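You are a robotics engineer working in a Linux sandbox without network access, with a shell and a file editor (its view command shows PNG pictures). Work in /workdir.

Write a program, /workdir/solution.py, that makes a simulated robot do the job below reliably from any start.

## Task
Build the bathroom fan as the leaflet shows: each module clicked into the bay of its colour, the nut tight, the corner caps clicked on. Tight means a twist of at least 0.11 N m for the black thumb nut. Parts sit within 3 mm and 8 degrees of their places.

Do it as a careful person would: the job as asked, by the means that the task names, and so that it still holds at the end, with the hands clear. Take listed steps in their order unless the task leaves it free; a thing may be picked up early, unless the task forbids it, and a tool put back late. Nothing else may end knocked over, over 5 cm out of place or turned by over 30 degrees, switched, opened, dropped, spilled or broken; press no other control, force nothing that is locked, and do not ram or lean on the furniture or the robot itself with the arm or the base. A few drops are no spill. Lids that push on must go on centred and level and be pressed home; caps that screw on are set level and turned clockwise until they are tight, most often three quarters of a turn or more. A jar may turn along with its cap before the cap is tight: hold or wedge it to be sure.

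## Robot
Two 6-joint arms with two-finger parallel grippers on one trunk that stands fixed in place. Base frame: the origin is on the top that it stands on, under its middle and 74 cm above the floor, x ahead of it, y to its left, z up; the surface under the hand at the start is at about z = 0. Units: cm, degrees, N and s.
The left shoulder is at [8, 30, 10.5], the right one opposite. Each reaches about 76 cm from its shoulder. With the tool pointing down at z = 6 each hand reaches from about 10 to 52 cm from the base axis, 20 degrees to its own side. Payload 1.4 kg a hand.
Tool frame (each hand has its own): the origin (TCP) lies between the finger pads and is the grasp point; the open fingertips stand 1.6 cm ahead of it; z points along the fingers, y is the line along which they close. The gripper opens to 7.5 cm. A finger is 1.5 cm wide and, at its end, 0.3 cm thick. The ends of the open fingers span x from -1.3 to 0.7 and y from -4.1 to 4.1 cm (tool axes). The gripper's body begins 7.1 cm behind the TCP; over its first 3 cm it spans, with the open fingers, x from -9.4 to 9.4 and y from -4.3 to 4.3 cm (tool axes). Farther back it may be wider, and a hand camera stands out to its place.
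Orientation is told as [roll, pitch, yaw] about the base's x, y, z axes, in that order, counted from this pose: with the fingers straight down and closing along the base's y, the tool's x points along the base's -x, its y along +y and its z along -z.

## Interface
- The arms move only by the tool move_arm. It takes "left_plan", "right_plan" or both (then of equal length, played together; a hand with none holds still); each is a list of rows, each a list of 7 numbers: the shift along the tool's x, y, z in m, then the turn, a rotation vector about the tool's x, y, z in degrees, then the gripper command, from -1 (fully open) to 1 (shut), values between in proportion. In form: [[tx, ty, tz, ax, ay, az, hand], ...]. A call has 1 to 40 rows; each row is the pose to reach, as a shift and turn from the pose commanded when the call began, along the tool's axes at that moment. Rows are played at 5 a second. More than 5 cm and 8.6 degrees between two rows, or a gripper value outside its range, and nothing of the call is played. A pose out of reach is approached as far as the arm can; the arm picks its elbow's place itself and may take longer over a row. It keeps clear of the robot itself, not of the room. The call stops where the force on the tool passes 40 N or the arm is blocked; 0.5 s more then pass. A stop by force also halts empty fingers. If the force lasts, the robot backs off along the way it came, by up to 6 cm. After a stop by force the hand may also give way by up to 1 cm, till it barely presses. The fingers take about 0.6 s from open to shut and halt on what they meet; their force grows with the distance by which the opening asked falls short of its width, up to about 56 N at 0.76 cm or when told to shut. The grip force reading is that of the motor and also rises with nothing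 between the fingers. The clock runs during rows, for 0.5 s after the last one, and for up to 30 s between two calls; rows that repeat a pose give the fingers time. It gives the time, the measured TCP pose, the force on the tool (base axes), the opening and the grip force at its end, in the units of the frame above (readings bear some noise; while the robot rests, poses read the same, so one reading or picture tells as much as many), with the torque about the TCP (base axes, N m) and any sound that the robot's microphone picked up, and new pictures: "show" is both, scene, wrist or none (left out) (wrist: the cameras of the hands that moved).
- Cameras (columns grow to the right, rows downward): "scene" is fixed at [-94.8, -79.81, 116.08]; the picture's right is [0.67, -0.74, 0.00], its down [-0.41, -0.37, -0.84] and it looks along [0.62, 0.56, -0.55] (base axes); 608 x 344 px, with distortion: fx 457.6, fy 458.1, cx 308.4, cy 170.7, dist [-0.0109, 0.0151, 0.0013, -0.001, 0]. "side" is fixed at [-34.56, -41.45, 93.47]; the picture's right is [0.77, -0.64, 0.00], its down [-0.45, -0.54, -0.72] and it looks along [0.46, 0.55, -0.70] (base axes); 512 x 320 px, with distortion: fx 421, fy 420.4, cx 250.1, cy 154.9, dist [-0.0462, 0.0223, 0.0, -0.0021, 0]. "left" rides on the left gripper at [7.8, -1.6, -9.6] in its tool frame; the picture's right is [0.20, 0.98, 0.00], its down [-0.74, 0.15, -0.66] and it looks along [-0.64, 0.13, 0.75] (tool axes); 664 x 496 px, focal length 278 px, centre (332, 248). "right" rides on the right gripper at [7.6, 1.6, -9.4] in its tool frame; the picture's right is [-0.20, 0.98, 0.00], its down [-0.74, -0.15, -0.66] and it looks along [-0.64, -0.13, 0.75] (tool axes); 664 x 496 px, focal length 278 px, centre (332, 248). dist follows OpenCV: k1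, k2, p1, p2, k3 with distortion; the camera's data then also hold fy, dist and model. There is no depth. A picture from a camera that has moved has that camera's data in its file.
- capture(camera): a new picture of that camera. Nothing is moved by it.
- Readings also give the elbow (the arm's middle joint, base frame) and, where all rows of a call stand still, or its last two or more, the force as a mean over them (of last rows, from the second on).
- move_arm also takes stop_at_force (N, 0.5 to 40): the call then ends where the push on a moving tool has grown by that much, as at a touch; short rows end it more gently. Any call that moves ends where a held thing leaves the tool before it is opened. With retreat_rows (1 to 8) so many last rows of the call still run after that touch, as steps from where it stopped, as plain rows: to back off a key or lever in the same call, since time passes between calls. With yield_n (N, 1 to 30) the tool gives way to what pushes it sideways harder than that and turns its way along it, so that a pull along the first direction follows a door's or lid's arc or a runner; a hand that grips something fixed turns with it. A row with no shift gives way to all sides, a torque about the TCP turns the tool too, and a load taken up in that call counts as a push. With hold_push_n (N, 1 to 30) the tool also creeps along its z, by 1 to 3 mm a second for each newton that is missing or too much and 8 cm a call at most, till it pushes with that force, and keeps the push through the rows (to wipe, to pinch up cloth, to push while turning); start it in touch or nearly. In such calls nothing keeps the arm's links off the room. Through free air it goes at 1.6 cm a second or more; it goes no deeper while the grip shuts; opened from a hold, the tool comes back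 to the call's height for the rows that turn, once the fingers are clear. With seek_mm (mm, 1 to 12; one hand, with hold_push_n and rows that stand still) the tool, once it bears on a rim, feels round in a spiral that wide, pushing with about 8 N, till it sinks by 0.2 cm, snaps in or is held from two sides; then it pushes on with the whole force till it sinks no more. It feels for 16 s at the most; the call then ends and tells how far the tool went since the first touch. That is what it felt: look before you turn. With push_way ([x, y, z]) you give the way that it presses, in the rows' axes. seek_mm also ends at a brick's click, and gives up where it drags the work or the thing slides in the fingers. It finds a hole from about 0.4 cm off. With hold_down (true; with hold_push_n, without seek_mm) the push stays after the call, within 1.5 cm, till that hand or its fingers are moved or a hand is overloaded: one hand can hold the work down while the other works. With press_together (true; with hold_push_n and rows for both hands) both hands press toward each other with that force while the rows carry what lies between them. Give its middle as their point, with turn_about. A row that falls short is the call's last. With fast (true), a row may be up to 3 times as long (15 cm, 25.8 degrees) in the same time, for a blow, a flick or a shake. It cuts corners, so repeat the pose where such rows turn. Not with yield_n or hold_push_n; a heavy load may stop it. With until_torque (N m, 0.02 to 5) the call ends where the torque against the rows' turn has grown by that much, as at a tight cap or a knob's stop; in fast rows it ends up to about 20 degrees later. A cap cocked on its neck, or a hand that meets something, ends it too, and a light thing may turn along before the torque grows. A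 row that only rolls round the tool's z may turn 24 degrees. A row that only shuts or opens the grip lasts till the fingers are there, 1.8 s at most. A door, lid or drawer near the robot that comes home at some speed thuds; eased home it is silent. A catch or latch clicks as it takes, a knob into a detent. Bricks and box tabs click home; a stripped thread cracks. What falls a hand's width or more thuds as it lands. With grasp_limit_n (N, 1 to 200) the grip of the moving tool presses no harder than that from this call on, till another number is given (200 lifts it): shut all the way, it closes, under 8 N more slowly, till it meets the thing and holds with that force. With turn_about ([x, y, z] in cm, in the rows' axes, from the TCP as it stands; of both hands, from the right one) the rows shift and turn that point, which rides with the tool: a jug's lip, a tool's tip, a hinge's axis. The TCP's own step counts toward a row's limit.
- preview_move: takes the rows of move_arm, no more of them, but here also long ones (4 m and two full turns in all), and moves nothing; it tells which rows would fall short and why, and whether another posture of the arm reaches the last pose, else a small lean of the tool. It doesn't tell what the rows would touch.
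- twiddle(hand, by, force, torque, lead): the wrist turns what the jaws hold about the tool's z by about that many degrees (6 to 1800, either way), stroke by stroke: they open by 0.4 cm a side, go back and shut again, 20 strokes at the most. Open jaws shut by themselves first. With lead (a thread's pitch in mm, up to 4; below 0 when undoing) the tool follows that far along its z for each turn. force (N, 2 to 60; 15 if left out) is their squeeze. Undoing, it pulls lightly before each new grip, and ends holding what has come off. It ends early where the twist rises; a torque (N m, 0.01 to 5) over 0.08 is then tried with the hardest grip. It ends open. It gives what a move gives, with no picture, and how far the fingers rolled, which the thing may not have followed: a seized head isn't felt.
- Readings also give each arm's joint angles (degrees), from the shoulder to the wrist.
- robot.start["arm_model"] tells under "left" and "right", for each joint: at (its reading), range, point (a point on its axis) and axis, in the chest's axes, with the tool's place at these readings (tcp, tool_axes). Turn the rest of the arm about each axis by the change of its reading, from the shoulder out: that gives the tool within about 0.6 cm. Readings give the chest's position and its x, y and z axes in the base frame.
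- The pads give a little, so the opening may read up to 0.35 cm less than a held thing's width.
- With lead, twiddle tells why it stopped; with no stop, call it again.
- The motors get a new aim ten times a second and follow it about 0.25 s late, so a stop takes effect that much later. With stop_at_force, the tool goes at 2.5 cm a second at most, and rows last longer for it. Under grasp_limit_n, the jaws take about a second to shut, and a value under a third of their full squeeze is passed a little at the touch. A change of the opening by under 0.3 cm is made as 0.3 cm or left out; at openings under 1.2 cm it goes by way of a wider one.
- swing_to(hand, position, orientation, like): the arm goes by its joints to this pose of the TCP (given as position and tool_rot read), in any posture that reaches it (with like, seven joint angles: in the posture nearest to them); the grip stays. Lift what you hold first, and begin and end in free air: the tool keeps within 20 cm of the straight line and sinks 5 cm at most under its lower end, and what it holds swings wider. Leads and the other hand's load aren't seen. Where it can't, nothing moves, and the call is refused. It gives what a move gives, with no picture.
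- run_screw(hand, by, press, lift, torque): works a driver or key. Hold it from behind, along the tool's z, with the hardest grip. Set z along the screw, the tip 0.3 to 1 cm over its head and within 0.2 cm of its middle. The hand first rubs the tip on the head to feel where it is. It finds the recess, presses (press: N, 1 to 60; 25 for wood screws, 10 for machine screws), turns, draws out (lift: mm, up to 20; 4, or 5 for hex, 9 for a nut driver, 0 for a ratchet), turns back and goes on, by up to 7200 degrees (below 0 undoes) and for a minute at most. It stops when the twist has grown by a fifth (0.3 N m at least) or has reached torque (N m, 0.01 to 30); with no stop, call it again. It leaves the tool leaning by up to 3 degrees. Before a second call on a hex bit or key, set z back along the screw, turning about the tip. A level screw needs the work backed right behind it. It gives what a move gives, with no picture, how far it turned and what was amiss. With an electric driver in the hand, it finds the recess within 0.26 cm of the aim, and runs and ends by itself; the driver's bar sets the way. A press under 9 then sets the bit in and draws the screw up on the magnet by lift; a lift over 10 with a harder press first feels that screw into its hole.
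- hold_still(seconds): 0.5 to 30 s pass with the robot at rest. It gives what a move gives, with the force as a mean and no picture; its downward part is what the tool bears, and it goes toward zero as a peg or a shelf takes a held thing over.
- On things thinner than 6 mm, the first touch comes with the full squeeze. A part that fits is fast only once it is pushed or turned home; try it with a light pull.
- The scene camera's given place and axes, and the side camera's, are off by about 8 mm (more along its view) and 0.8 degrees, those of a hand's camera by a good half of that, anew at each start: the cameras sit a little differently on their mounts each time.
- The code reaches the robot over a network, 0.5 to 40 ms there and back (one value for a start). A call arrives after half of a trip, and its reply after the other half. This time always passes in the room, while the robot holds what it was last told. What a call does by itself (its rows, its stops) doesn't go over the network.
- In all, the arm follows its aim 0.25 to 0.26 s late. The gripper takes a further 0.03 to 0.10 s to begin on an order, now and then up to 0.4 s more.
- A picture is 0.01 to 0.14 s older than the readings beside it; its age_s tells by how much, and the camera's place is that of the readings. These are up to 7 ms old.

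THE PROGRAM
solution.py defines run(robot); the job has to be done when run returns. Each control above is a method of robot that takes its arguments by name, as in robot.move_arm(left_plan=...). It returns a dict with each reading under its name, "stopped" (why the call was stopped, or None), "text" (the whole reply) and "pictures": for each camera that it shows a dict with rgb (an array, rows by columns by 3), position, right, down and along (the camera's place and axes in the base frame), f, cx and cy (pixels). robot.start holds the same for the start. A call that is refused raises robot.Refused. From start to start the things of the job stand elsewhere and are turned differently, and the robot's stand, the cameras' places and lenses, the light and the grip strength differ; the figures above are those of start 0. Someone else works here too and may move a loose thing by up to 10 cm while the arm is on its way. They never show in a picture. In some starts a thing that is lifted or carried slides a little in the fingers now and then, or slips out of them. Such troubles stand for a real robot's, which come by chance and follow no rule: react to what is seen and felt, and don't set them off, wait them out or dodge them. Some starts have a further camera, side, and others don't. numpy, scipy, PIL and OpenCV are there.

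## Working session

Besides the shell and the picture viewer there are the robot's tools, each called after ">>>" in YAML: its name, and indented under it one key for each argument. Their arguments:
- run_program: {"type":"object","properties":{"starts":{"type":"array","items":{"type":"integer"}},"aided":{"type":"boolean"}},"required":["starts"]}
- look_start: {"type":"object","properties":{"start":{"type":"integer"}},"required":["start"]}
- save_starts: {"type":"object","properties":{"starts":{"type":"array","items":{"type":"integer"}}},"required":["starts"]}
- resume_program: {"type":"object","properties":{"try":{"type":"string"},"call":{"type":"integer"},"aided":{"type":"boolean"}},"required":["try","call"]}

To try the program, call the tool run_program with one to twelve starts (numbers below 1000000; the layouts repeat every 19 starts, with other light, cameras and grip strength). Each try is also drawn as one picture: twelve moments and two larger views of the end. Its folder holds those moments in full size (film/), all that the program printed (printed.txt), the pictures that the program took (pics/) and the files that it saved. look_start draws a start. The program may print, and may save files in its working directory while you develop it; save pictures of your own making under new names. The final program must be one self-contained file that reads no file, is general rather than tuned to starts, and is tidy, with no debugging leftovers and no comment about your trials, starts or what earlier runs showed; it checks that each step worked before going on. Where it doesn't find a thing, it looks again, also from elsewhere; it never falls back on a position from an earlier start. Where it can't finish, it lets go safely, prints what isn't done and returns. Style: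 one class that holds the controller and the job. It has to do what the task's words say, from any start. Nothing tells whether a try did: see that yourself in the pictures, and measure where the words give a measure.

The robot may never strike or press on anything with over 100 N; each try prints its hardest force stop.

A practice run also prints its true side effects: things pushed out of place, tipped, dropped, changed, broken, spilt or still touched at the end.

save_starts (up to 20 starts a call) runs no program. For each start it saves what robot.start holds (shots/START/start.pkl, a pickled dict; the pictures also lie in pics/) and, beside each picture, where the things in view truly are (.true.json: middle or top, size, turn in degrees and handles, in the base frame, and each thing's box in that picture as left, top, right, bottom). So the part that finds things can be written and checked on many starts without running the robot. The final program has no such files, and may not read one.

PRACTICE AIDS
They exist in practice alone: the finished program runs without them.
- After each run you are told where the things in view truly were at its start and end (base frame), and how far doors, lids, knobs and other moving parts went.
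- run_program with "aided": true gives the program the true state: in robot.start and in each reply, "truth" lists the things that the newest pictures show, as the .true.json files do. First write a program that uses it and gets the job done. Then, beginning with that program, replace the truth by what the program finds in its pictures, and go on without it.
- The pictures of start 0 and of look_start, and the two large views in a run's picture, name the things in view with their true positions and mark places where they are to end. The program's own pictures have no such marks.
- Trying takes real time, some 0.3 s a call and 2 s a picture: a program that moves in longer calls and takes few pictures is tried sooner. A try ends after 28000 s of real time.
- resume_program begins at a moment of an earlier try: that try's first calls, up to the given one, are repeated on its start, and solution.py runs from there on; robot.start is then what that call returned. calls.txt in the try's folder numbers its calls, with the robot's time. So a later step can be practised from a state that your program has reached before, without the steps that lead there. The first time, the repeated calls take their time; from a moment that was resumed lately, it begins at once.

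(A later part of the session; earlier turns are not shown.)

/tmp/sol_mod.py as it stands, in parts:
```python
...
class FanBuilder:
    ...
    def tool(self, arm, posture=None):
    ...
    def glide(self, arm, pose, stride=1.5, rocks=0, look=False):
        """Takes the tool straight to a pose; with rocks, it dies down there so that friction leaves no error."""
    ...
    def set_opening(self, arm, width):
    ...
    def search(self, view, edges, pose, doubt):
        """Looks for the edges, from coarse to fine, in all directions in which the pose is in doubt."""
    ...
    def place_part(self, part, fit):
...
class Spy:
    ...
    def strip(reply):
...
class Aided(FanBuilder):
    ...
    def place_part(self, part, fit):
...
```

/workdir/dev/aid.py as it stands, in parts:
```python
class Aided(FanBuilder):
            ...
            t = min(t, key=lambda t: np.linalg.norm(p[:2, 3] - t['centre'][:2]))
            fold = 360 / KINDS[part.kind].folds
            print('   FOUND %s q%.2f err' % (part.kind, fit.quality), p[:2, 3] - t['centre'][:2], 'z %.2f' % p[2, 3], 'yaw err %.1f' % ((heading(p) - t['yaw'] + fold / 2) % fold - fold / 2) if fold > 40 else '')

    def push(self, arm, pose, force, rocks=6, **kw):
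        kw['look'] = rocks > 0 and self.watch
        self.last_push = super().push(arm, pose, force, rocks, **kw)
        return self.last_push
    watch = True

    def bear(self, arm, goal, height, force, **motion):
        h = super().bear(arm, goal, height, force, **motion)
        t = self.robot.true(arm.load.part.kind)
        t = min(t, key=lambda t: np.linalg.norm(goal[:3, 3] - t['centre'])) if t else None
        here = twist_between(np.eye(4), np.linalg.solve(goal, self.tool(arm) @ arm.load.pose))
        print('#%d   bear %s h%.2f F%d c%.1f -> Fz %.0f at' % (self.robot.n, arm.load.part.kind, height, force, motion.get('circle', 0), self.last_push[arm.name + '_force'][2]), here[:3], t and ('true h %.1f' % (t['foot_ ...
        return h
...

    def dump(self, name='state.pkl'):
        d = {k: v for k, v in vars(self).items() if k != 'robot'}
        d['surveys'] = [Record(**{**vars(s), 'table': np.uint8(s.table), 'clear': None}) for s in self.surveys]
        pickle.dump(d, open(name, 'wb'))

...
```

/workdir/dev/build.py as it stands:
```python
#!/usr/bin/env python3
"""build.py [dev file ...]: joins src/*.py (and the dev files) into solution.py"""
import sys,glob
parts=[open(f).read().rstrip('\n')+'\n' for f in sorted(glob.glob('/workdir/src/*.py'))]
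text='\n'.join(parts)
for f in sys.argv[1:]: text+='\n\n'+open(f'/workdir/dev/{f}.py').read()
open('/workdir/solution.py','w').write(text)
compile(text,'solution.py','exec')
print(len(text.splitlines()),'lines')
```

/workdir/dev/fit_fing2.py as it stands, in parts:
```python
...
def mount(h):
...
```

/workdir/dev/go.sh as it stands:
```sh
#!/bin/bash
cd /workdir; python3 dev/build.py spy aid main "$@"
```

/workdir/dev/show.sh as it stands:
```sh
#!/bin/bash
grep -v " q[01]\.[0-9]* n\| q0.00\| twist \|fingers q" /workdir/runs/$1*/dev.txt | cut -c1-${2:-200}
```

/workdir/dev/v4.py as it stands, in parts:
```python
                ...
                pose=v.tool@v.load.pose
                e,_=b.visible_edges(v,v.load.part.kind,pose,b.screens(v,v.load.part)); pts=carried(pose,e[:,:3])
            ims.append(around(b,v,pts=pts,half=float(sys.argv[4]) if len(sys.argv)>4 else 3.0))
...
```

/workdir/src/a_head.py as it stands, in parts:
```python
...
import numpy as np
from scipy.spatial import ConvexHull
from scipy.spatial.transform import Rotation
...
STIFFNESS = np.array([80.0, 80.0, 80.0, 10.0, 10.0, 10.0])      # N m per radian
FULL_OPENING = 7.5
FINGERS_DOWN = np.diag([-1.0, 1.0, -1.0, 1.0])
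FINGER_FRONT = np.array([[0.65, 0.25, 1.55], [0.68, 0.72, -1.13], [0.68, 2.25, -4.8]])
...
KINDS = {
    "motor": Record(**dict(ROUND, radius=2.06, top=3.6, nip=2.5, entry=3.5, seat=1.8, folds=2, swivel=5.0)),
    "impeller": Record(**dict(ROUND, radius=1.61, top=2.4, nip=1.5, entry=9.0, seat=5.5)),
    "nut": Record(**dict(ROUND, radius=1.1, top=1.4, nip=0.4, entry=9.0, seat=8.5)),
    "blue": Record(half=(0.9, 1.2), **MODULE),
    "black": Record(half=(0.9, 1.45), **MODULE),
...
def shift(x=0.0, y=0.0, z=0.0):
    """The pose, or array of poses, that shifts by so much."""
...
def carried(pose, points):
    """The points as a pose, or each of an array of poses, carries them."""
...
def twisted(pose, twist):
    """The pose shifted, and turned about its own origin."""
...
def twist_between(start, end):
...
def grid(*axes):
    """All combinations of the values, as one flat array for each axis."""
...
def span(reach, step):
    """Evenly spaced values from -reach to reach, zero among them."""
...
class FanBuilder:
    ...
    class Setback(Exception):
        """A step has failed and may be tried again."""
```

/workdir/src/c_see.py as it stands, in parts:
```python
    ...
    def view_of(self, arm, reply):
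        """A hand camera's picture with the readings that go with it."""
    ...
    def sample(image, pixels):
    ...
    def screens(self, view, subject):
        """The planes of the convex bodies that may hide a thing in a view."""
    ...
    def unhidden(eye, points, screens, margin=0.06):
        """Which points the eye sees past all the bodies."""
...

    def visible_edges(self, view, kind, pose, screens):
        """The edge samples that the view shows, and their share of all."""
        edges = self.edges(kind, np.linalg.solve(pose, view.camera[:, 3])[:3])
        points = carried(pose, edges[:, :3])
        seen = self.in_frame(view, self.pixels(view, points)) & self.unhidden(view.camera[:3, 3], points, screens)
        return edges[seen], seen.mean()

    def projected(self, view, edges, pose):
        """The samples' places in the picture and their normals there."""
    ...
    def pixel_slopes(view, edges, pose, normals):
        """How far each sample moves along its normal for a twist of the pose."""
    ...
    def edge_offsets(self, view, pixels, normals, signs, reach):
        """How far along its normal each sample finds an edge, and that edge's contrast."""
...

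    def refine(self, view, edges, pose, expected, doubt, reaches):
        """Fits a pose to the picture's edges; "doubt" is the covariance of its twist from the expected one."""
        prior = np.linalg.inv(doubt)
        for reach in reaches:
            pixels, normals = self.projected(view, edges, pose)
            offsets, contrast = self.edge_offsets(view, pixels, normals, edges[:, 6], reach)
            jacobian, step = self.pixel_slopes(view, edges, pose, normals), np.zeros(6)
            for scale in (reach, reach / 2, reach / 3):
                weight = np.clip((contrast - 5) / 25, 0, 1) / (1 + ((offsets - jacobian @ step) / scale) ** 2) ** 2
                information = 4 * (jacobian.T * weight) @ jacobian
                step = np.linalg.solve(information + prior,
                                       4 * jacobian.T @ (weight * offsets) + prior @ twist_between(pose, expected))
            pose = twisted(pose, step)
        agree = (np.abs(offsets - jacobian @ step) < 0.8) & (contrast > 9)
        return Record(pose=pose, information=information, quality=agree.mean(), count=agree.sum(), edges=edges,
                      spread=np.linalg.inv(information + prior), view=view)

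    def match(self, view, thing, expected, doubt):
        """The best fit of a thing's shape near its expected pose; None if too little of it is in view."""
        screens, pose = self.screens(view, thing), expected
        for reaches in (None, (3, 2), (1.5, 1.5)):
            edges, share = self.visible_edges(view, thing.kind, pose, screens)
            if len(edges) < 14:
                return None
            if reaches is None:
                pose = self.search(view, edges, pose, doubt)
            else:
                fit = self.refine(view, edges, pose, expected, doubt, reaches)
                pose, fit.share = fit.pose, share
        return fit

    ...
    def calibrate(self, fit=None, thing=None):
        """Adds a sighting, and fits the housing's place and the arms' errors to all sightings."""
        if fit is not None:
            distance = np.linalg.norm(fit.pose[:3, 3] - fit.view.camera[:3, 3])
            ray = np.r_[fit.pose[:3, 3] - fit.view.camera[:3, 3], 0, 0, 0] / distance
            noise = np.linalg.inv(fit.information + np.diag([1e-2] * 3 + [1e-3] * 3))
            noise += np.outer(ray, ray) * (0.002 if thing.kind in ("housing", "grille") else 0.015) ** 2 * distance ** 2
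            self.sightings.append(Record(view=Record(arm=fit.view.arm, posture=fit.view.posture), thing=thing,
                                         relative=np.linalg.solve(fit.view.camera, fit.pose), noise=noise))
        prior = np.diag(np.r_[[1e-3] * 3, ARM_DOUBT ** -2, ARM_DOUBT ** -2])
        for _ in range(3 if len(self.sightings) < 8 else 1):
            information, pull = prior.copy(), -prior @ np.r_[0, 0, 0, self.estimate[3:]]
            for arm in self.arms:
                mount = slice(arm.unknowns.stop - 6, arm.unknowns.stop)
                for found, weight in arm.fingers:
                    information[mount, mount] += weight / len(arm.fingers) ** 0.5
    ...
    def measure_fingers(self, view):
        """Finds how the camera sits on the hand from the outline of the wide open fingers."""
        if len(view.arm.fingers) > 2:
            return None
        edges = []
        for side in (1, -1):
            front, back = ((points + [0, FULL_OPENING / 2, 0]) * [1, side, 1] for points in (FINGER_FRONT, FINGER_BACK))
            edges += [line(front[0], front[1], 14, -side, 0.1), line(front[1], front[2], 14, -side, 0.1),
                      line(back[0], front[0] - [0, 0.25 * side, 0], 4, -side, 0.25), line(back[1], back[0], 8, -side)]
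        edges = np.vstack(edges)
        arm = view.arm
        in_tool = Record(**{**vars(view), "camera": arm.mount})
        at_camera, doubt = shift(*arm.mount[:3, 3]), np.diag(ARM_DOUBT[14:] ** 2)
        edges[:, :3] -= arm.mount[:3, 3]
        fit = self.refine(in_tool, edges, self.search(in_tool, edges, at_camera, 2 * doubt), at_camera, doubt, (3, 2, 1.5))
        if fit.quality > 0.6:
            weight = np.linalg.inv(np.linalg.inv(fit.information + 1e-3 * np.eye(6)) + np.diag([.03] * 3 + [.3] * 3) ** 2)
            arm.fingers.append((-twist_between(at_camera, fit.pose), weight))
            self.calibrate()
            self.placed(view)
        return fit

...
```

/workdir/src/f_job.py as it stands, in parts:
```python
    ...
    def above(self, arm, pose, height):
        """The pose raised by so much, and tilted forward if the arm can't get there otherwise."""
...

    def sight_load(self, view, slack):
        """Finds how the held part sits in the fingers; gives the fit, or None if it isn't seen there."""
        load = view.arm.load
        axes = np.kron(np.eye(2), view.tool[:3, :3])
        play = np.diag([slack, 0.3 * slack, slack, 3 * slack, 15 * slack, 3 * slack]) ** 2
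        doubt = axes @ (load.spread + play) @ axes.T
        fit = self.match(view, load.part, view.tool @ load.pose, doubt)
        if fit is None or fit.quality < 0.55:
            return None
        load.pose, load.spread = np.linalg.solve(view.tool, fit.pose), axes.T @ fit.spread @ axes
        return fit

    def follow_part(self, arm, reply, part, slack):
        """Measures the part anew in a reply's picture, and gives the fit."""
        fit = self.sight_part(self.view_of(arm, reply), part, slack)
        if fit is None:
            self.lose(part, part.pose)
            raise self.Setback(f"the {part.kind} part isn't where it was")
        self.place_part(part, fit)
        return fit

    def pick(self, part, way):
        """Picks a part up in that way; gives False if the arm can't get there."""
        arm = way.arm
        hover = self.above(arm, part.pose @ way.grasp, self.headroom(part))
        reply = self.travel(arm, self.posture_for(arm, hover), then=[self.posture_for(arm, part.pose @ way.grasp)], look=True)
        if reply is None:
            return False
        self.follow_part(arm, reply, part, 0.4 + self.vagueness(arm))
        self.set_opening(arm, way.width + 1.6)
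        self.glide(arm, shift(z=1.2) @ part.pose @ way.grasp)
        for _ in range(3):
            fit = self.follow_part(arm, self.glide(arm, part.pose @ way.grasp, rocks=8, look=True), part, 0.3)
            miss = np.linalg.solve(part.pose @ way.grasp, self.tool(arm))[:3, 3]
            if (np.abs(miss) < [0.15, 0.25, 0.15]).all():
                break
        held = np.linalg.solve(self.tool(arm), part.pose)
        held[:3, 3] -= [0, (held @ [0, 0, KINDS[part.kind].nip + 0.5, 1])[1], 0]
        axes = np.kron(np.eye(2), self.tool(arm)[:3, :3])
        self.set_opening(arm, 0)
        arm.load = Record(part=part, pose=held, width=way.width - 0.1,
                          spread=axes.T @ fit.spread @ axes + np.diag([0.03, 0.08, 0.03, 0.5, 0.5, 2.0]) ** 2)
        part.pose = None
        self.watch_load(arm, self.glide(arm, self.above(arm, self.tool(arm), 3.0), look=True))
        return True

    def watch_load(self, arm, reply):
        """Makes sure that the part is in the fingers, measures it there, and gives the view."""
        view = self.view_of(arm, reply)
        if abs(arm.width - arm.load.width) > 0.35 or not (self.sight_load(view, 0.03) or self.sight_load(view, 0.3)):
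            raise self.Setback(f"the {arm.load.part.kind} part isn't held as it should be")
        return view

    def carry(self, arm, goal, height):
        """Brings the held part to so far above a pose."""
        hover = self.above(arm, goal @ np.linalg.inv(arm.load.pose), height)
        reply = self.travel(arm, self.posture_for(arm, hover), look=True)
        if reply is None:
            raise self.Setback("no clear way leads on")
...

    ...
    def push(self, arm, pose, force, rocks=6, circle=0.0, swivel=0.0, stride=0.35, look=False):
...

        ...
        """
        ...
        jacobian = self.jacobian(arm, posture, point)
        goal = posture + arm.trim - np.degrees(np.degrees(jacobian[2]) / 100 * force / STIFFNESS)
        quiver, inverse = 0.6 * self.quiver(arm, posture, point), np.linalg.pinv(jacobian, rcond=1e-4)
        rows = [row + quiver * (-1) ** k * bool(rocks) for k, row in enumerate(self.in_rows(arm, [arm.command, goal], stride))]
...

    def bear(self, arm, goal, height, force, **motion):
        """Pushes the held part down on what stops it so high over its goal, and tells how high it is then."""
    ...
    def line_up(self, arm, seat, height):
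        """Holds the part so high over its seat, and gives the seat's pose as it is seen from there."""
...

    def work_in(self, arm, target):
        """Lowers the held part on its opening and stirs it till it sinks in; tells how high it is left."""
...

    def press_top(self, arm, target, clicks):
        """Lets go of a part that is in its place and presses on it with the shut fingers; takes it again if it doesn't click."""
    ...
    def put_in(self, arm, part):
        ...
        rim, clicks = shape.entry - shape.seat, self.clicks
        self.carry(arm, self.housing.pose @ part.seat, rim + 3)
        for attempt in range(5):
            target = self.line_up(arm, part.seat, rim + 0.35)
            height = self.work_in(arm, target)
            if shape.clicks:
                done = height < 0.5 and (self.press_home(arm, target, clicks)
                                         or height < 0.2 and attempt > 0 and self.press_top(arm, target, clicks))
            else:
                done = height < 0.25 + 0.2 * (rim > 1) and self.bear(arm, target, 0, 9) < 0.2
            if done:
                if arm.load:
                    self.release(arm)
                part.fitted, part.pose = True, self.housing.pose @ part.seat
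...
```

View /workdir/viz/m.png

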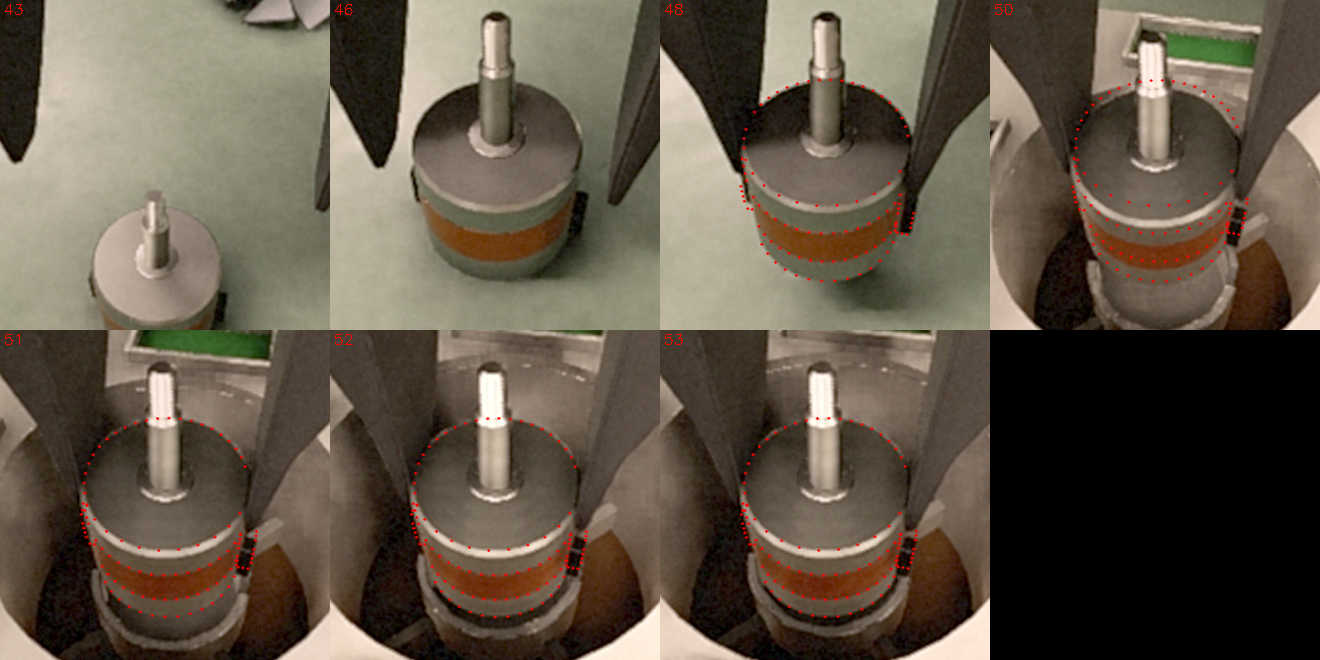

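```bash
cd /workdir; python3 - <<'EOF'
import re
def sub(path, old, new):
    s=open(path).read(); assert s.count(old)==1, (path, old[:60], s.count(old)); open(path,'w').write(s.replace(old,new))
C='src/c_see.py'
sub(C,'''    def visible_edges(self, view, kind, pose, screens):
        """The edge samples that the view shows, and their share of all."""
        edges = self.edges(kind, np.linalg.solve(pose, view.camera[:, 3])[:3])
''','''    def visible_edges(self, view, thing, pose, screens):
        """The edge samples that the view shows, and their share of all."""
        edges = self.edges(thing.kind, np.linalg.solve(pose, view.camera[:, 3])[:3])
        if view.load is not None and view.load.part is thing:
            edges = np.vstack([edges, view.load.lettering])
''')
sub(C,'''    def refine(self, view, edges, pose, expected, doubt, reaches):
        """Fits a pose to the picture's edges; "doubt" is the covariance of its twist from the expected one."""
        prior = np.linalg.inv(doubt)
        for reach in reaches:
            pixels, normals = self.projected(view, edges, pose)
            offsets, contrast = self.edge_offsets(view, pixels, normals, edges[:, 6], reach)
            jacobian, step = self.pixel_slopes(view, edges, pose, normals), np.zeros(6)
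            for scale in (reach, reach / 2, reach / 3):
                weight = np.clip((contrast - 5) / 25, 0, 1) / (1 + ((offsets - jacobian @ step) / scale) ** 2) ** 2
                information = 4 * (jacobian.T * weight) @ jacobian
                step = np.linalg.solve(information + prior,
                                       4 * jacobian.T @ (weight * offsets) + prior @ twist_between(pose, expected))
            pose = twisted(pose, step)
        agree = (np.abs(offsets - jacobian @ step) < 0.8) & (contrast > 9)
        return Record(pose=pose, information=information, quality=agree.mean(), count=agree.sum(), edges=edges,
                      spread=np.linalg.inv(information + prior), view=view)
''','''    def refine(self, view, edges, pose, expected, doubt, reaches, swell=0.025):
        """Fits a pose to the picture's edges.

        "doubt" is the covariance of its twist from the expected one; the outline may look larger or smaller by "swell".
        """
        prior, radial = block_diag(np.linalg.inv(doubt), 1), edges[:, :3] - edges[:, :3].mean(0)
        radial *= swell / np.linalg.norm(radial, axis=1).mean()
        for reach in reaches:
            pixels, normals = self.projected(view, edges, pose)
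            offsets, contrast = self.edge_offsets(view, pixels, normals, edges[:, 6], reach)
            jacobian, step = self.pixel_slopes(view, edges, pose, normals), np.zeros(7)
            jacobian = np.c_[jacobian, (jacobian[:, :3] @ pose[:3, :3] * radial).sum(1)]
            for scale in (reach, reach / 2, reach / 3):
                weight = np.clip((contrast - 5) / 25, 0, 1) / (1 + ((offsets - jacobian @ step) / scale) ** 2) ** 2
                known = 4 * (jacobian.T * weight) @ jacobian + prior
                step = np.linalg.solve(known, 4 * jacobian.T @ (weight * offsets) + prior[:, :6] @ twist_between(pose, expected))
            pose = twisted(pose, step[:6])
        agree = (np.abs(offsets - jacobian @ step) < 0.8) & (contrast > 9)
        return Record(pose=pose, information=np.linalg.inv(np.linalg.inv(known)[:6, :6]) - prior[:6, :6],
                      quality=agree.mean(), count=agree.sum(), view=view)
''')
sub(C,'self.visible_edges(view, thing.kind, pose, screens)','self.visible_edges(view, thing, pose, screens)')
sub(C,'''            distance = np.linalg.norm(fit.pose[:3, 3] - fit.view.camera[:3, 3])
            ray = np.r_[fit.pose[:3, 3] - fit.view.camera[:3, 3], 0, 0, 0] / distance
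            noise = np.linalg.inv(fit.information + np.diag([1e-2] * 3 + [1e-3] * 3))
            noise += np.outer(ray, ray) * (0.002 if thing.kind in ("housing", "grille") else 0.015) ** 2 * distance ** 2
''','''            noise = np.linalg.inv(fit.information + np.diag([1e-2] * 3 + [1e-3] * 3))
''')
sub(C,'at_camera, doubt, (3, 2, 1.5))','at_camera, doubt, (3, 2, 1.5), 0)')
sub('src/a_head.py','from scipy.spatial import ConvexHull','from scipy.linalg import block_diag\nfrom scipy.spatial import ConvexHull')

F='src/f_job.py'
s=open(F).read()
a=s.index('    def sight_load('); b=s.index('    def follow_part(')
s=s[:a]+'''    def sight_load(self, view, doubt):
        """Fits the held part's shape; "doubt" tells along and about the tool's axes how far it may have moved."""
        axes = np.kron(np.eye(2), view.tool[:3, :3]) * doubt
        return self.match(view, view.load.part, view.tool @ view.load.pose, axes @ axes.T) or Record(quality=0, count=0)

    def read_lettering(self, view):
        """Edge samples on the held part's lettering, which tell it from any background."""
        shape, pose = KINDS[view.load.part.kind], view.tool @ view.load.pose
        points = np.stack(grid(*[span(max(half - 0.2, 0), 0.06) for half in shape.half], [shape.top]), 1)
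        points = points[self.unhidden(view.camera[:3, 3], carried(pose, points), self.screens(view, view.load.part), 0.2)]
        if len(points) < 2:
            return view.load.lettering
        shade = self.sample(view.image, self.pixels(view, carried(pose, points + 0.04 * np.r_[np.eye(2, 3), -np.eye(2, 3)][:, None]))).sum(2)
        angle = np.arctan2(shade[0] - shade[2], shade[3] - shade[1])
        edges = np.c_[points, np.cos(angle), np.sin(angle), 0 * angle, 1 + 0 * angle]
        offsets, contrast = self.edge_offsets(view, *self.projected(view, edges, pose), edges[:, 6], 1.5)
        edges = edges[(np.abs(offsets) < 0.3) & (contrast > max(0.5 * contrast.max(), 25))]
        return edges[::1 + len(edges) // 50]

'''+s[b:]
a=s.index('        for _ in range(3):\n            fit = self.follow_part'); b=s.index('    def carry(')
s=s[:a]+'''        for _ in range(3):
            self.follow_part(arm, self.glide(arm, part.pose @ way.grasp, rocks=8, look=True), part, 0.3)
            miss = np.linalg.solve(part.pose @ way.grasp, self.tool(arm))[:3, 3]
            if (np.abs(miss) < [0.15, 0.25, 0.15]).all():
                break
        held = np.linalg.solve(self.tool(arm), part.pose)
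        held[:3, 3] -= [0, (held @ [0, 0, KINDS[part.kind].nip + 0.5, 1])[1], 0]
        self.set_opening(arm, 0)
        arm.load, part.pose = Record(part=part, pose=held, width=way.width - 0.1, lettering=np.zeros((0, 7))), None
        view = self.watch_load(arm, self.glide(arm, self.above(arm, self.tool(arm), 3.0), look=True),
                               [0.06, 0.08, 0.06, 0.7, 0.7, 2.5])
        arm.load.lettering = self.read_lettering(view)
        return True

    def watch_load(self, arm, reply, doubt=(0.03, 0.01, 0.03, 0.1, 0.4, 0.4)):
        """Makes sure that the part is in the fingers, follows it if it has slid there, and gives the view."""
        load, view = arm.load, self.view_of(arm, reply)
        if abs(arm.width - load.width) > 0.35:
            raise self.Setback(f"the {load.part.kind} part isn't held as it should be")
        spin = 6.0 if KINDS[load.part.kind].radius else 1.0
        near, far = self.sight_load(view, doubt), self.sight_load(view, [0.25, 0.06, 0.3, 0.8, 4.0, spin])
        fit = far if far.quality > max(0.7, near.quality + 0.06) else near
        if fit.quality > 0.55:
            load.pose = np.linalg.solve(view.tool, fit.pose)
        return view

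'''+s[b:]
sub_=lambda old,new: None
s=s.replace('''        """Measures the part anew in a reply's picture, and gives the fit."""''','''        """Measures the part anew in a reply's picture."""''').replace('''        self.place_part(part, fit)
        return fit

    def pick''','''        self.place_part(part, fit)

    def pick''')
s=s.replace('''        goal = posture + arm.trim - np.degrees(np.degrees(jacobian[2]) / 100 * force / STIFFNESS)
''','''        forces = force + min(force, FRICTION) * (STIFFNESS > 20)
        goal = posture + arm.trim - np.degrees(np.degrees(jacobian[2]) / 100 * forces / STIFFNESS)
''')
a=s.index('    def work_in('); b=s.index('    def press_top(')
s=s[:a]+'''    def feel_rim(self, arm, target, rim):
        """Touches the rim beside an opening, and so learns what a picture can't tell: how far off the part hangs."""
        load, beside = arm.load, target @ shift(0.5, 0.5)
        self.glide(arm, beside @ shift(z=rim + 0.5) @ np.linalg.inv(load.pose), rocks=6)
        error = rim - 0.05 - self.bear(arm, beside, rim - 0.35, 2)
        ray = load.pose[:3, 3] - arm.mount[:3, 3]
        load.pose = shift(*ray * np.clip(error, -0.5, 0.5) / (ray @ load.pose[:3, 2])) @ load.pose
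        self.glide(arm, shift(z=0.8) @ self.tool(arm))

    def work_in(self, arm, target, swivel):
        """Lowers the held part on its opening and stirs it till it sinks in; tells how high it is left."""
        shape = KINDS[arm.load.part.kind]
        rim = shape.entry - shape.seat
        sunk = rim - min(0.55, 0.6 * rim)
        height = self.bear(arm, target, rim - 0.35, 2)
        for circle in (0.25, 0.5):
            if height > sunk:
                height = self.bear(arm, target, rim - 0.2, 3.5, rocks=34, circle=circle, swivel=swivel * (0.5 + 2 * circle))
        last = rim - 0.3
        while last > height > 0.1:
            last, height = height - 0.1, self.bear(arm, target, max(height - 0.7, 0), 3.5, rocks=8, swivel=swivel / 3)
        return height

    def press_home(self, arm, target, clicks):
        """Presses ever harder on the held part till it clicks; tells whether it did."""
        for force in (9, 14, 19, 25):
            if self.clicks == clicks:
                self.bear(arm, target, 0, force, rocks=8)
        return self.clicks > clicks

'''+s[b:]
a=s.index('        self.carry(arm, self.housing.pose @ part.seat, rim + 3)'); b=s.index('            if done:')
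s=s[:a]+'''        self.carry(arm, self.housing.pose @ part.seat, rim + 3)
        if rim < 0.8:
            self.feel_rim(arm, self.housing.pose @ part.seat, rim)
        for attempt in range(3):
            target = self.line_up(arm, part.seat, rim + 0.35)
            height = self.work_in(arm, target, shape.swivel * (1 + attempt / 2))
            if shape.clicks:
                done = self.clicks > clicks or height < 0.75 * rim and (
                    self.press_home(arm, target, clicks) or attempt > 0 and height < 0.5 * rim and self.press_top(arm, target, clicks))
            else:
                done = height < 0.5 * rim and self.bear(arm, target, 0, 8) < min(0.4, 0.4 * rim)
'''+s[b:]
open(F,'w').write(s)
sub('src/a_head.py','FULL_OPENING = 7.5\n','FRICTION = 1.5                                                  # what the stiff joints lose of a push\nFULL_OPENING = 7.5\n')
sub('dev/v4.py','v.load.part.kind,pose,b.screens','v.load.part,pose,b.screens')
EOF
grep -n "spread\|\.edges\b" src/*.py | head; dev/go.sh job
```

```text
src/c_see.py:193:        edges = self.edges(thing.kind, np.linalg.solve(pose, view.camera[:, 3])[:3])
1826 lines
```

```bash
cd /workdir; python3 - <<'EOF'
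s=open('dev/aid.py').read()
s=s.replace('''    def dump(self''','''    def watch_load(self, arm, reply, *a):
        old = arm.load.pose
        view = super().watch_load(arm, reply, *a)
        tw = twist_between(old, arm.load.pose)
        if not a and (np.abs(tw[:3]).max() > 0.1 or np.abs(tw[3:]).max() > 2):
            print('#%d SLIDE %s' % (view.n, arm.load.part.kind), tw)
        return view

    def feel_rim(self, arm, target, rim):
        old = arm.load.pose
        super().feel_rim(arm, target, rim)
        print('#%d   rim correction' % self.robot.n, twist_between(old, arm.load.pose)[:3])

    def dump(self''')
s=s.replace("    watch = True","    watch = False")
open('dev/aid.py','w').write(s)
EOF
cat > dev/sum.py <<'EOF'
#!/usr/bin/env python3
"""sum.py RUN: one line a part"""
import sys,glob,re
for d in sorted(glob.glob(f'/workdir/runs/{sys.argv[1]}*')):
    L=open(d+'/dev.txt').read().splitlines()
    out=[]; cur='survey:%d'%sum(' survey ' in l for l in L)
    for l in L:
        m=re.match(r'#(\d+) ===== pick (\w+) (\w)\w+ cost (\S+) tilt (\S+)',l)
        if m: out.append(cur); cur=f'#{m[1]} {m[2]}/{m[3]} c{m[4]} t{m[5]}:'
        elif 'bear' in l:
            m=re.search(r'F(\d+) c(\S+)',l); cur+='o' if float(m[2])>0 else 'P' if int(m[1])>=8 else '.'
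        elif 'SLIDE' in l: cur+='~'
        elif 'heard' in l or 'Setback' in l or 'STUCK' in l or 'DONE' in l or 'REFUSED' in l or 'Error' in l or 'move_arm:' in l:
            l=re.sub(r'\s+',' ',l.strip())
            cur+='!' if l.endswith('heard: snap') else ' ['+l.replace('move_arm: ','')[:int(sys.argv[2]) if len(sys.argv)>2 else 70]+'] '
    out.append(cur)
    print(d.split('/')[-1],' | '.join(out))
EOF
chmod +x dev/sum.py; dev/go.sh job; dev/sum.py 020
```

```text
1839 lines
020_start0 survey:15 | #41 motor/l c0.7 t0:.oo.oo.oo.oo.oo [Setback: the motor part doesn't go in] . | #86 motor/l c0.5 t0:.o.P | #106 impeller/l c0.1 t0:.o...P | #127 nut/l c0.4 t0:.oP | #450 blue/l c1.3 t0: | #451 blue/l c2.1 t5: | #452 blue/l c2.1 t5:.oPP!P | #474 black/l c2.7 t10:.PPPP [Setback: the black part isn't held as it should be]  [Setback: the black part isn't held as it should be]  [Setback: the black part isn't held as it should be]  [Setback: the black part isn't held as it should be]  [Setback: the black part isn't held as it should be]  [Setback: the black part isn't held as it should be]  [Setback: the black part isn't held as it should be]  [Setback: the black part isn't held as it should be]  [STUCK the black part couldn't be put in] 
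```

>>> run_program:
  starts: [0]
  aided: true

```text
start 0: the program ran to its end; ended at 1198 s after 658 calls; force stops 0; side effects: none; picture: runs/021_start0/film.png
truly, at the start (base frame, cm): fan motor middle [15.5, 42.9, 3.6], turned 175.0 degrees; grey impeller middle [20.5, 63.3, 1.2], turned 104.0 degrees; fan grille middle [32.7, 47.2, 1.9], turned -83.0 degrees; green timer module middle [18.1, -9.2, 0.9], turned -92.0 degrees; orange terminal block middle [30.6, 6.7, 0.9], turned 16.0 degrees; black capacitor middle [11.6, 6.5, 0.9], turned -110.0 degrees; blue damp sensor middle [29.2, -12.7, 0.9], turned -71.0 degrees; black thumb nut middle [7.8, 16.1, 0.7], turned 176.0 degrees; grey corner cap middle [18.1, 6.4, 0.7], turned -106.0 degrees; grey corner cap middle [26.0, 1.7, 0.7], turned 71.0 degrees; grey corner cap middle [30.5, 2.7, 0.7], turned -82.0 degrees; grey corner cap middle [28.5, 11.9, 0.7], turned 161.0 degrees; fan carton middle [52.0, -27.0, 8.5], turned -99.0 degrees; fan housing middle [26.5, 25.0, 5.9], turned -90.0 degrees; leaflet middle [57.6, 18.7, 13.3], turned -103.0 degrees
truly, at the end (base frame, cm): fan motor middle [26.5, 25.0, 5.4], turned 87.0 degrees; grey impeller middle [26.4, 24.9, 6.7], turned 8.0 degrees; fan grille middle [26.6, 25.0, 9.5], turned -90.0 degrees; green timer module middle [32.7, 25.0, 8.3], turned -91.0 degrees; orange terminal block middle [20.4, 25.0, 8.3], turned 89.0 degrees; black capacitor middle [26.5, 31.1, 8.3], turned -90.0 degrees; blue damp sensor middle [26.5, 18.8, 8.3], turned -91.0 degrees; black thumb nut middle [26.5, 25.0, 8.6], turned 177.0 degrees; grey corner cap middle [19.9, 18.4, 10.5], turned -74.0 degrees; grey corner cap middle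 [33.1, 18.4, 10.5], turned 100.0 degrees; grey corner cap middle [33.1, 31.6, 10.5], turned -22.0 degrees; grey corner cap middle [19.9, 31.6, 10.5], turned -135.0 degrees; fan housing middle [26.5, 25.0, 5.9], turned -90.0 degrees; fan carton middle [52.0, -27.0, 8.5], turned -99.0 degrees; leaflet middle [57.6, 18.7, 13.3], turned -103.0 degrees
DONE t=1198
```

```bash
cd /workdir; dev/sum.py 021; grep "rim corr\|SLIDE" runs/021_start0/dev.txt; grep "bear" runs/021_start0/dev.txt | cut -c1-110
```

```text
021_start0 survey:21 | #55 motor/l c0.6 t0: [#62 stopped in row 4 (left hand): the held thing left the tool; the co]  [Setback: the motor part isn't held as it should be]  | #66 motor/l c2.1 t0:.o.P | #84 impeller/l c0.1 t0:.o...P | #107 nut/l c0.4 t0:..P | #434 blue/l c1.3 t0: [Setback: the blue part isn't where it was]  | #448 blue/l c1.3 t0: | #449 blue/l c2.1 t5: | #450 blue/l c2.2 t5: [Setback: the blue part isn't where it was]  [#454 left hand out of reach, approached as far as the arm can: row 3 (]  | #460 blue/l c1.3 t0: | #461 blue/l c2.0 t5:...PP!P | #483 black/l c3.7 t10:..o.PP!P | #506 orange/l c1.2 t0:...PP!P | #530 green/l c0.9 t0:..PP!P | #554 grille/l c0.4 t0:..P | #573 cap/l c4.0 t0:~.o.!P | #593 cap/l c2.7 t0:.o.!P | #615 cap/l c2.7 t0:.o..!P | #637 cap/l c2.8 t0:...!P [DONE t=1198] 
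#119   rim correction [ 0.05 -0.01 -0.07]
#473   rim correction [ 0.04 -0.01 -0.06]
#495   rim correction [ 0.04 -0.01 -0.05]
#519   rim correction [-0.04  0.01  0.06]
#544   rim correction [ 0.1  -0.02 -0.15]
#583 SLIDE cap [-0.03  0.02  0.1  -0.06  4.94  0.2 ]
#78   bear motor h1.35 F2 c0.0 -> Fz 3 at [ 0.01 -0.03  1.54] ('true h 1.6', 88.0, 1)
#79   bear motor h1.50 F3 c0.2 -> Fz -2 at [ 0.07 -0.01  0.93] ('true h 0.9', 87.0, 1)
#80   bear motor h0.23 F3 c0.0 -> Fz 1 at [-0.02 -0.08  0.  ] ('true h 0.0', 88.0, 1)
#81   bear motor h0.00 F8 c0.0 -> Fz 7 at [-0.04 -0.09 -0.06] ('true h 0.0', 88.0, 1)
#99   bear impeller h3.15 F2 c0.0 -> Fz 0 at [-0.02  0.03  2.97] ('true h 3.0', 11.0, 1)
#100   bear impeller h3.30 F3 c0.2 -> Fz -2 at [ 0.02 -0.08  2.67] ('true h 2.7', 10.0, 1)
#101   bear impeller h1.97 F3 c0.0 -> Fz 0 at [-0.01  0.    1.54] ('true h 1.6', 10.0, 1)
#102   bear impeller h0.84 F3 c0.0 -> Fz -0 at [ 0.02 -0.04  0.37] ('true h 0.4', 10.0, 1)
#103   bear impeller h0.00 F3 c0.0 -> Fz 3 at [-0.04  0.04 -0.12] ('true h -0.1', 10.0, 1)
#104   bear impeller h0.00 F8 c0.0 -> Fz 6 at [ 0.01  0.05 -0.15] ('true h -0.1', 10.0, 1)
#118   bear nut h0.15 F2 c0.0 -> Fz 5 at [ 0.01 -0.03  0.38] ('true h 0.5', -157.0, 0)
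#123   bear nut h0.15 F2 c0.0 -> Fz 3 at [-0.02 -0.04  0.04] ('true h 0.0', -158.0, 1)
#124   bear nut h0.00 F8 c0.0 -> Fz 9 at [-0.03 -0.03 -0.02] ('true h 0.0', -157.0, 1)
#472   bear blue h0.15 F2 c0.0 -> Fz 6 at [ 0.06 -0.03  0.39] ('true h 0.5', -91.0, 0)
#476   bear blue h0.15 F2 c0.0 -> Fz 4 at [0.05 0.04 0.11] ('true h 0.1', -91.0, 0)
#477   bear blue h0.00 F3 c0.0 -> Fz 5 at [0.02 0.05 0.07] ('true h 0.1', -91.0, 0)
#478   bear blue h0.00 F9 c0.0 -> Fz 10 at [0.1  0.04 0.04] ('true h 0.1', -91.0, 1)
#479   bear blue h0.00 F14 c0.0 -> Fz 14 at [ 0.12  0.04 -0.01] ('true h 0.1', -91.0, 1)
#480   bear blue h0.00 F19 c0.0 -> Fz 19 at [ 0.12  0.04 -0.17] ('true h 0.0', -91.0, 0)
#494   bear black h0.15 F2 c0.0 -> Fz 6 at [ 0.02 -0.22  0.39] ('true h 0.5', -90.0, 0)
#498   bear black h0.15 F2 c0.0 -> Fz 7 at [ 0.04 -0.22  0.46] ('true h 0.5', -90.0, 1)
#499   bear black h0.30 F3 c0.2 -> Fz 2 at [-0.   -0.03  0.13] ('true h 0.1', -91.0, 0)
#500   bear black h0.00 F3 c0.0 -> Fz 4 at [-0.03 -0.07  0.08] ('true h 0.1', -90.0, 0)
#501   bear black h0.00 F9 c0.0 -> Fz 10 at [-0.07 -0.13  0.02] ('true h 0.1', -90.0, 0)
#502   bear black h0.00 F14 c0.0 -> Fz 14 at [-0.01 -0.16 -0.03] ('true h 0.1', -90.0, 0)
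#503   bear black h0.00 F19 c0.0 -> Fz 17 at [ 0.   -0.22 -0.15] ('true h 0.0', -90.0, 0)
#518   bear orange h0.15 F2 c0.0 -> Fz 7 at [-0.02 -0.14  0.51] ('true h 0.5', 89.0, 1)
#523   bear orange h0.15 F2 c0.0 -> Fz 2 at [-0.01 -0.07  0.16] ('true h 0.1', 89.0, 1)
#524   bear orange h0.00 F3 c0.0 -> Fz 6 at [ 0.   -0.08  0.13] ('true h 0.1', 89.0, 1)
#525   bear orange h0.00 F9 c0.0 -> Fz 11 at [ 0.01 -0.08  0.1 ] ('true h 0.1', 89.0, 1)
#526   bear orange h0.00 F14 c0.0 -> Fz 14 at [ 0.03 -0.08  0.06] ('true h 0.1', 89.0, 1)
#527   bear orange h0.00 F19 c0.0 -> Fz 18 at [ 0.01 -0.08 -0.06] ('true h 0.0', 89.0, 1)
#543   bear green h0.15 F2 c0.0 -> Fz 4 at [0.   0.09 0.3 ] ('true h 0.5', -90.0, 1)
#548   bear green h0.15 F2 c0.0 -> Fz 2 at [-0.04  0.04  0.05] ('true h 0.1', -91.0, 1)
#549   bear green h0.00 F9 c0.0 -> Fz 8 at [-0.08  0.05 -0.11] ('true h 0.1', -91.0, 1)
#550   bear green h0.00 F14 c0.0 -> Fz 14 at [-0.04  0.06 -0.17] ('true h 0.1', -91.0, 1)
#551   bear green h0.00 F19 c0.0 -> Fz 18 at [-0.1   0.07 -0.32] ('true h 0.0', -91.0, 1)
#568   bear grille h1.05 F2 c0.0 -> Fz -1 at [-0.02  0.03  0.82] ('true h 0.9', -90.0, 0)
#569   bear grille h0.12 F3 c0.0 -> Fz 1 at [-0.02 -0.07 -0.1 ] ('true h 0.0', -90.0, 0)
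#570   bear grille h0.00 F8 c0.0 -> Fz 6 at [-0.08 -0.1  -0.18] ('true h 0.0', -90.0, 0)
#587   bear cap h0.65 F2 c0.0 -> Fz 1 at [0.   0.06 0.52] ('true h 0.5', -135.0, 5)
#588   bear cap h0.80 F3 c0.2 -> Fz 0 at [0.02 0.11 0.4 ] ('true h 0.4', -135.0, 5)
#589   bear cap h0.00 F3 c0.0 -> Fz 5 at [-0.01  0.05  0.01] ('true h 0.0', -135.0, 5)
#590   bear cap h0.00 F9 c0.0 -> Fz 7 at [-0.    0.05 -0.09] ('true h 0.0', -135.0, 4)
#606   bear cap h0.65 F2 c0.0 -> Fz 0 at [0.03 0.09 0.47] ('true h 0.5', -74.0, 2)
#607   bear cap h0.80 F3 c0.2 -> Fz -1 at [0.03 0.06 0.29] ('true h 0.3', -74.0, 2)
#608   bear cap h0.00 F3 c0.0 -> Fz 4 at [-0.    0.02  0.06] ('true h 0.1', -74.0, 2)
#609   bear cap h0.00 F9 c0.0 -> Fz 8 at [ 0.06  0.03 -0.07] ('true h 0.0', -74.0, 2)
#630   bear cap h0.65 F2 c0.0 -> Fz 1 at [-0.06  0.06  0.48] ('true h 0.3', 100.0, 3)
#631   bear cap h0.80 F3 c0.2 -> Fz 0 at [-0.12  0.04  0.28] ('true h 0.1', 100.0, 3)
#632   bear cap h0.00 F3 c0.0 -> Fz 5 at [-0.09  0.04  0.17] ('true h 0.1', 99.0, 3)
#633   bear cap h0.00 F3 c0.0 -> Fz 5 at [-0.08  0.05  0.16] ('true h 0.1', 100.0, 3)
#634   bear cap h0.00 F9 c0.0 -> Fz 10 at [-0.05  0.05  0.01] ('true h 0.0', 100.0, 3)
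#650   bear cap h0.65 F2 c0.0 -> Fz 1 at [-0.12  0.05  0.34] ('true h 0.2', -22.0, 2)
#651   bear cap h0.00 F3 c0.0 -> Fz 6 at [-0.09  0.05  0.2 ] ('true h 0.1', -22.0, 2)
#652   bear cap h0.00 F3 c0.0 -> Fz 8 at [-0.08  0.07  0.17] ('true h 0.1', -22.0, 2)
#653   bear cap h0.00 F9 c0.0 -> Fz 10 at [-0.11  0.05  0.02] ('true h 0.0', -22.0, 2)
```

View /workdir/runs/021_start0/film.png

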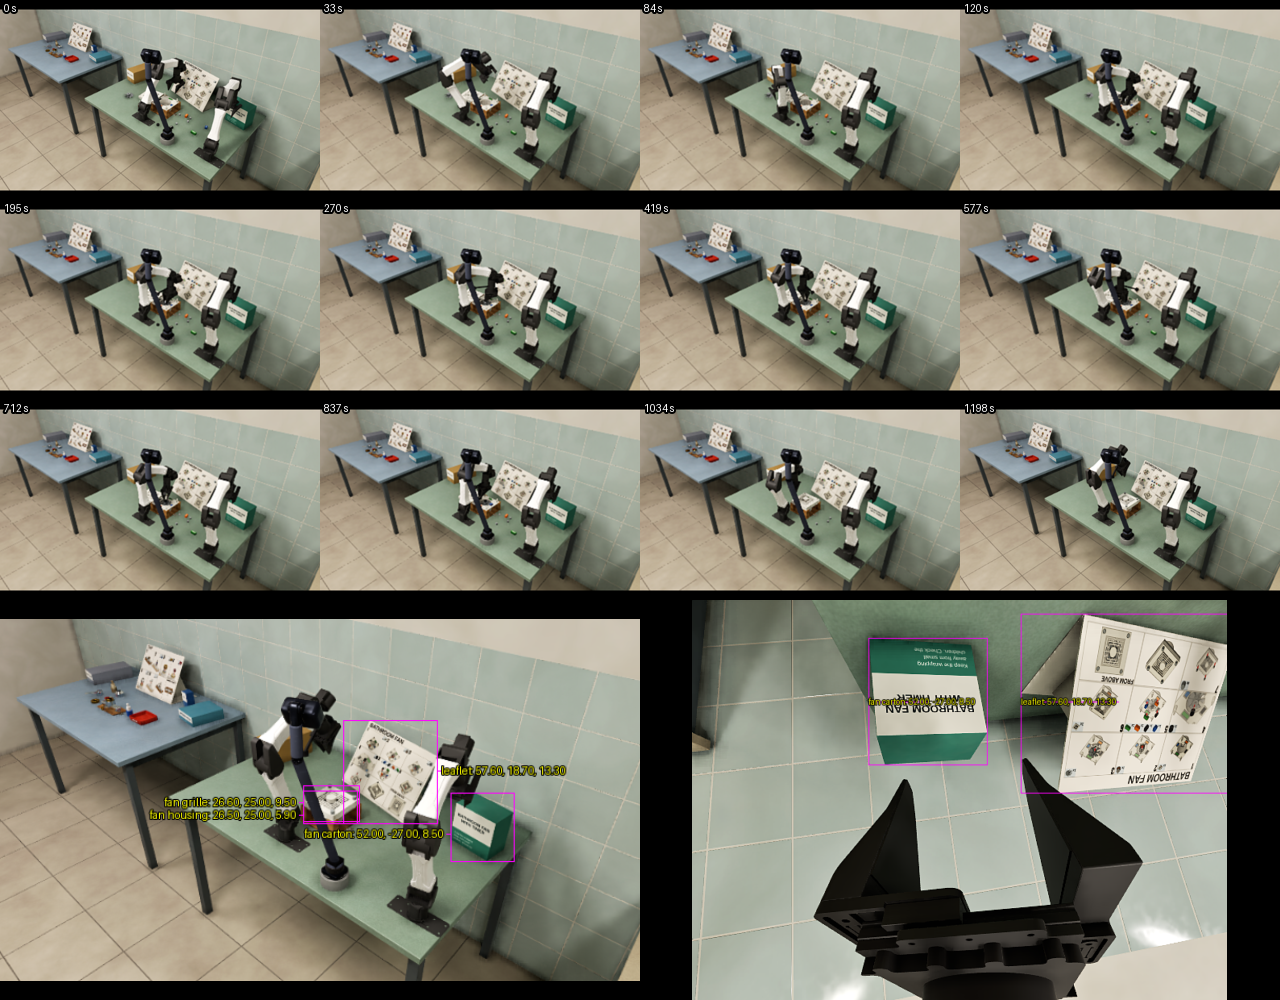

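```bash
cd /workdir; awk '/^#434 =====/{f=1} /^#470/{f=0} f' runs/021_start0/dev.txt | cut -c1-330; awk '/^#573 =====/{f=1} /^#606/{f=0} f' runs/021_start0/dev.txt | cut -c1-130
```

```text
#434 ===== pick blue left cost 1.3 tilt 0 w 1.8 t=722 [ 30.53 -11.09] -> [25.18 18.88  7.4 ]
#436 blue q0.23 n11 off -0.79 -1.22 -0.08 -0.0 -0.0 2.9
Setback: the blue part isn't where it was
#442 survey left [-49.  29.  70.  69.   9.  47.] cam [22. -2. 18.] miss ['blue']
#446 survey right [ 12. -10. 111.  58.  13.  16.] cam [ 23. -27.  20.] miss ['blue']
#446 blue q0.62 n29 off 2.58 -0.54 1.05 1.1 1.4 18.9
#446 blue q0.70 n33 off 3.11 0.43 0.01 1.1 1.6 -10.4
#446 blue q0.70 n33 off 3.06 0.40 0.05 1.4 3.2 -39.1
#446 blue q1.00 n47 off 2.83 0.71 -0.12 0.5 -0.5 20.0
#446 blue q1.00 n47 off 2.82 0.71 -0.12 0.6 -0.2 -9.7
#446 blue q1.00 n47 off 2.82 0.71 -0.12 0.6 0.4 -39.4
   FOUND blue q1.00 err [2.82 0.86] z -0.04 yaw err 0.7
#448 ===== pick blue left cost 1.3 tilt 0 w 1.8 t=743 [ 30.87 -11.81] -> [25.18 18.88  7.4 ]
#449 ===== pick blue left cost 2.1 tilt 5 w 1.8 t=743 [ 30.87 -11.81] -> [25.18 18.88  7.4 ]
#450 ===== pick blue left cost 2.2 tilt 5 w 1.8 t=743 [ 30.87 -11.81] -> [25.18 18.88  7.4 ]
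#453 blue q0.30 n14 off -1.17 -0.31 0.02 0.0 -0.0 5.5
Setback: the blue part isn't where it was
  #454 move_arm: left hand out of reach, approached as far as the arm can: row 3 (row 3: the arm would meet the other arm; short by 1.0 cm and 1.0 degrees)
#460 survey left [-47.  32.  68.  63. -24. -24.] cam [29.  6. 16.] miss ['blue', 'cap']
#460 blue q0.43 n20 off -0.21 -0.30 -0.07 0.0 -0.0 -30.5
#460 blue q0.68 n32 off -0.53 -0.31 -0.08 0.0 -0.0 -4.2
#460 blue q0.66 n31 off -0.28 -0.50 -0.03 -0.0 0.0 40.0
#460 blue q1.00 n47 off -0.22 -0.48 -0.06 0.0 -0.0 19.2
#460 blue q0.98 n46 off -0.22 -0.49 -0.06 0.0 -0.0 -9.9
#460 blue q0.98 n46 off -0.22 -0.49 -0.07 0.0 -0.0 -39.3
   FOUND blue q1.00 err [-0.22 -0.48] z -0.05 yaw err -0.1
#460 ===== pick blue left cost 1.3 tilt 0 w 1.8 t=762 [ 27.84 -13.17] -> [25.18 18.88  7.4 ]
#461 ===== pick blue left cost 2.0 tilt 5 w 1.8 t=762 [ 27.84 -13.17] -> [25.18 18.88  7.4 ]
#463 blue q0.98 n46 off -0.06 0.12 -0.05 -0.2 -0.1 -0.0
#466 blue q0.79 n37 off 0.11 0.05 -0.06 -0.2 -0.0 -0.5
#468 blue q0.89 n25 off 0.02 -0.03 -0.02 -0.3 0.0 1.7
#468 blue q0.89 n25 off 0.11 0.02 -0.16 -1.0 1.6 0.7
#573 ===== pick cap left cost 4.0 tilt 0 w 1.6 t=1013 [27.23 11.54] -> [18.49 31.54  9.8 ]
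#575 cap q0.97 n56 off -0.09 0.15 -0.00 0.0 0.0 0.0
#578 cap q0.76 n44 off 0.01 0.01 -0.02 -0.0 -0.0 0.0
#579 cap q0.67 n39 off -0.00 0.00 -0.02 -0.0 0.0 0.0
#581 cap q0.91 n30 off -0.01 -0.04 0.00 0.0 -0.6 0.0
#581 cap q0.87 n27 off 0.03 -0.04 -0.09 1.8 3.4 0.5
#583 cap q0.80 n28 off -0.00 -0.00 -0.00 0.0 -0.0 0.0
#583 cap q0.94 n29 off 0.02 0.04 -0.10 -2.4 4.3 -0.2
#583 SLIDE cap [-0.03  0.02  0.1  -0.06  4.94  0.2 ]
#584 cap q0.90 n28 off 0.00 0.00 -0.00 0.0 -0.1 -0.0
#584 cap q0.91 n29 off 0.04 0.04 -0.06 0.2 -0.3 0.0
#584 grille q0.81 n144 off -0.01 0.01 -0.02 0.4 0.1 -0.2
#585 cap q0.94 n29 off 0.00 0.00 -0.00 0.0 -0.1 -0.0
#585 cap q0.91 n29 off 0.05 0.04 -0.06 0.2 -0.5 0.3
#585 grille q0.86 n133 off -0.06 0.02 0.01 -0.1 0.3 -0.5
#586 cap q0.90 n28 off -0.00 -0.00 -0.01 0.1 -0.1 -0.0
#586 cap q0.91 n29 off 0.06 0.04 -0.07 1.0 -1.5 -0.6
#586 grille q0.85 n131 off -0.04 0.01 0.01 -0.1 0.3 -0.6
#587   bear cap h0.65 F2 c0.0 -> Fz 1 at [0.   0.06 0.52] ('true h 0.5', -135.0, 5)
#588   bear cap h0.80 F3 c0.2 -> Fz 0 at [0.02 0.11 0.4 ] ('true h 0.4', -135.0, 5)
#589   bear cap h0.00 F3 c0.0 -> Fz 5 at [-0.01  0.05  0.01] ('true h 0.0', -135.0, 5)
  #590 move_arm: heard: snap
#590   bear cap h0.00 F9 c0.0 -> Fz 7 at [-0.    0.05 -0.09] ('true h 0.0', -135.0, 4)
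#593 ===== pick cap left cost 2.7 tilt 0 w 1.6 t=1060 [16.76  5.93] -> [18.57 18.37  9.8 ]
#596 cap q0.97 n56 off -0.14 0.19 -0.00 0.0 -0.0 0.0
#599 cap q0.86 n50 off 0.11 -0.04 0.00 -0.1 -0.0 -0.0
#601 cap q0.91 n31 off -0.06 -0.01 -0.01 -0.3 -0.5 -0.0
#601 cap q0.94 n32 off -0.02 -0.07 -0.09 -1.0 -0.8 0.6
#603 cap q0.97 n32 off 0.01 -0.00 0.02 -0.2 -0.2 -0.0
#603 cap q0.91 n29 off 0.03 0.01 -0.03 2.5 3.0 1.3
#604 cap q0.97 n32 off -0.00 0.01 0.00 -0.1 -0.1 -0.0
#604 cap q0.97 n32 off 0.01 0.01 0.02 -0.3 -0.8 0.5
#604 grille q0.80 n135 off -0.16 -0.14 -0.06 -0.3 0.5 -0.4
#605 cap q0.97 n32 off 0.00 0.00 0.00 -0.1 -0.1 0.0
#605 cap q0.97 n32 off 0.01 0.00 0.01 -0.2 -0.6 0.4
#605 grille q0.76 n127 off -0.12 -0.17 -0.06 -0.4 0.4 -0.3
```

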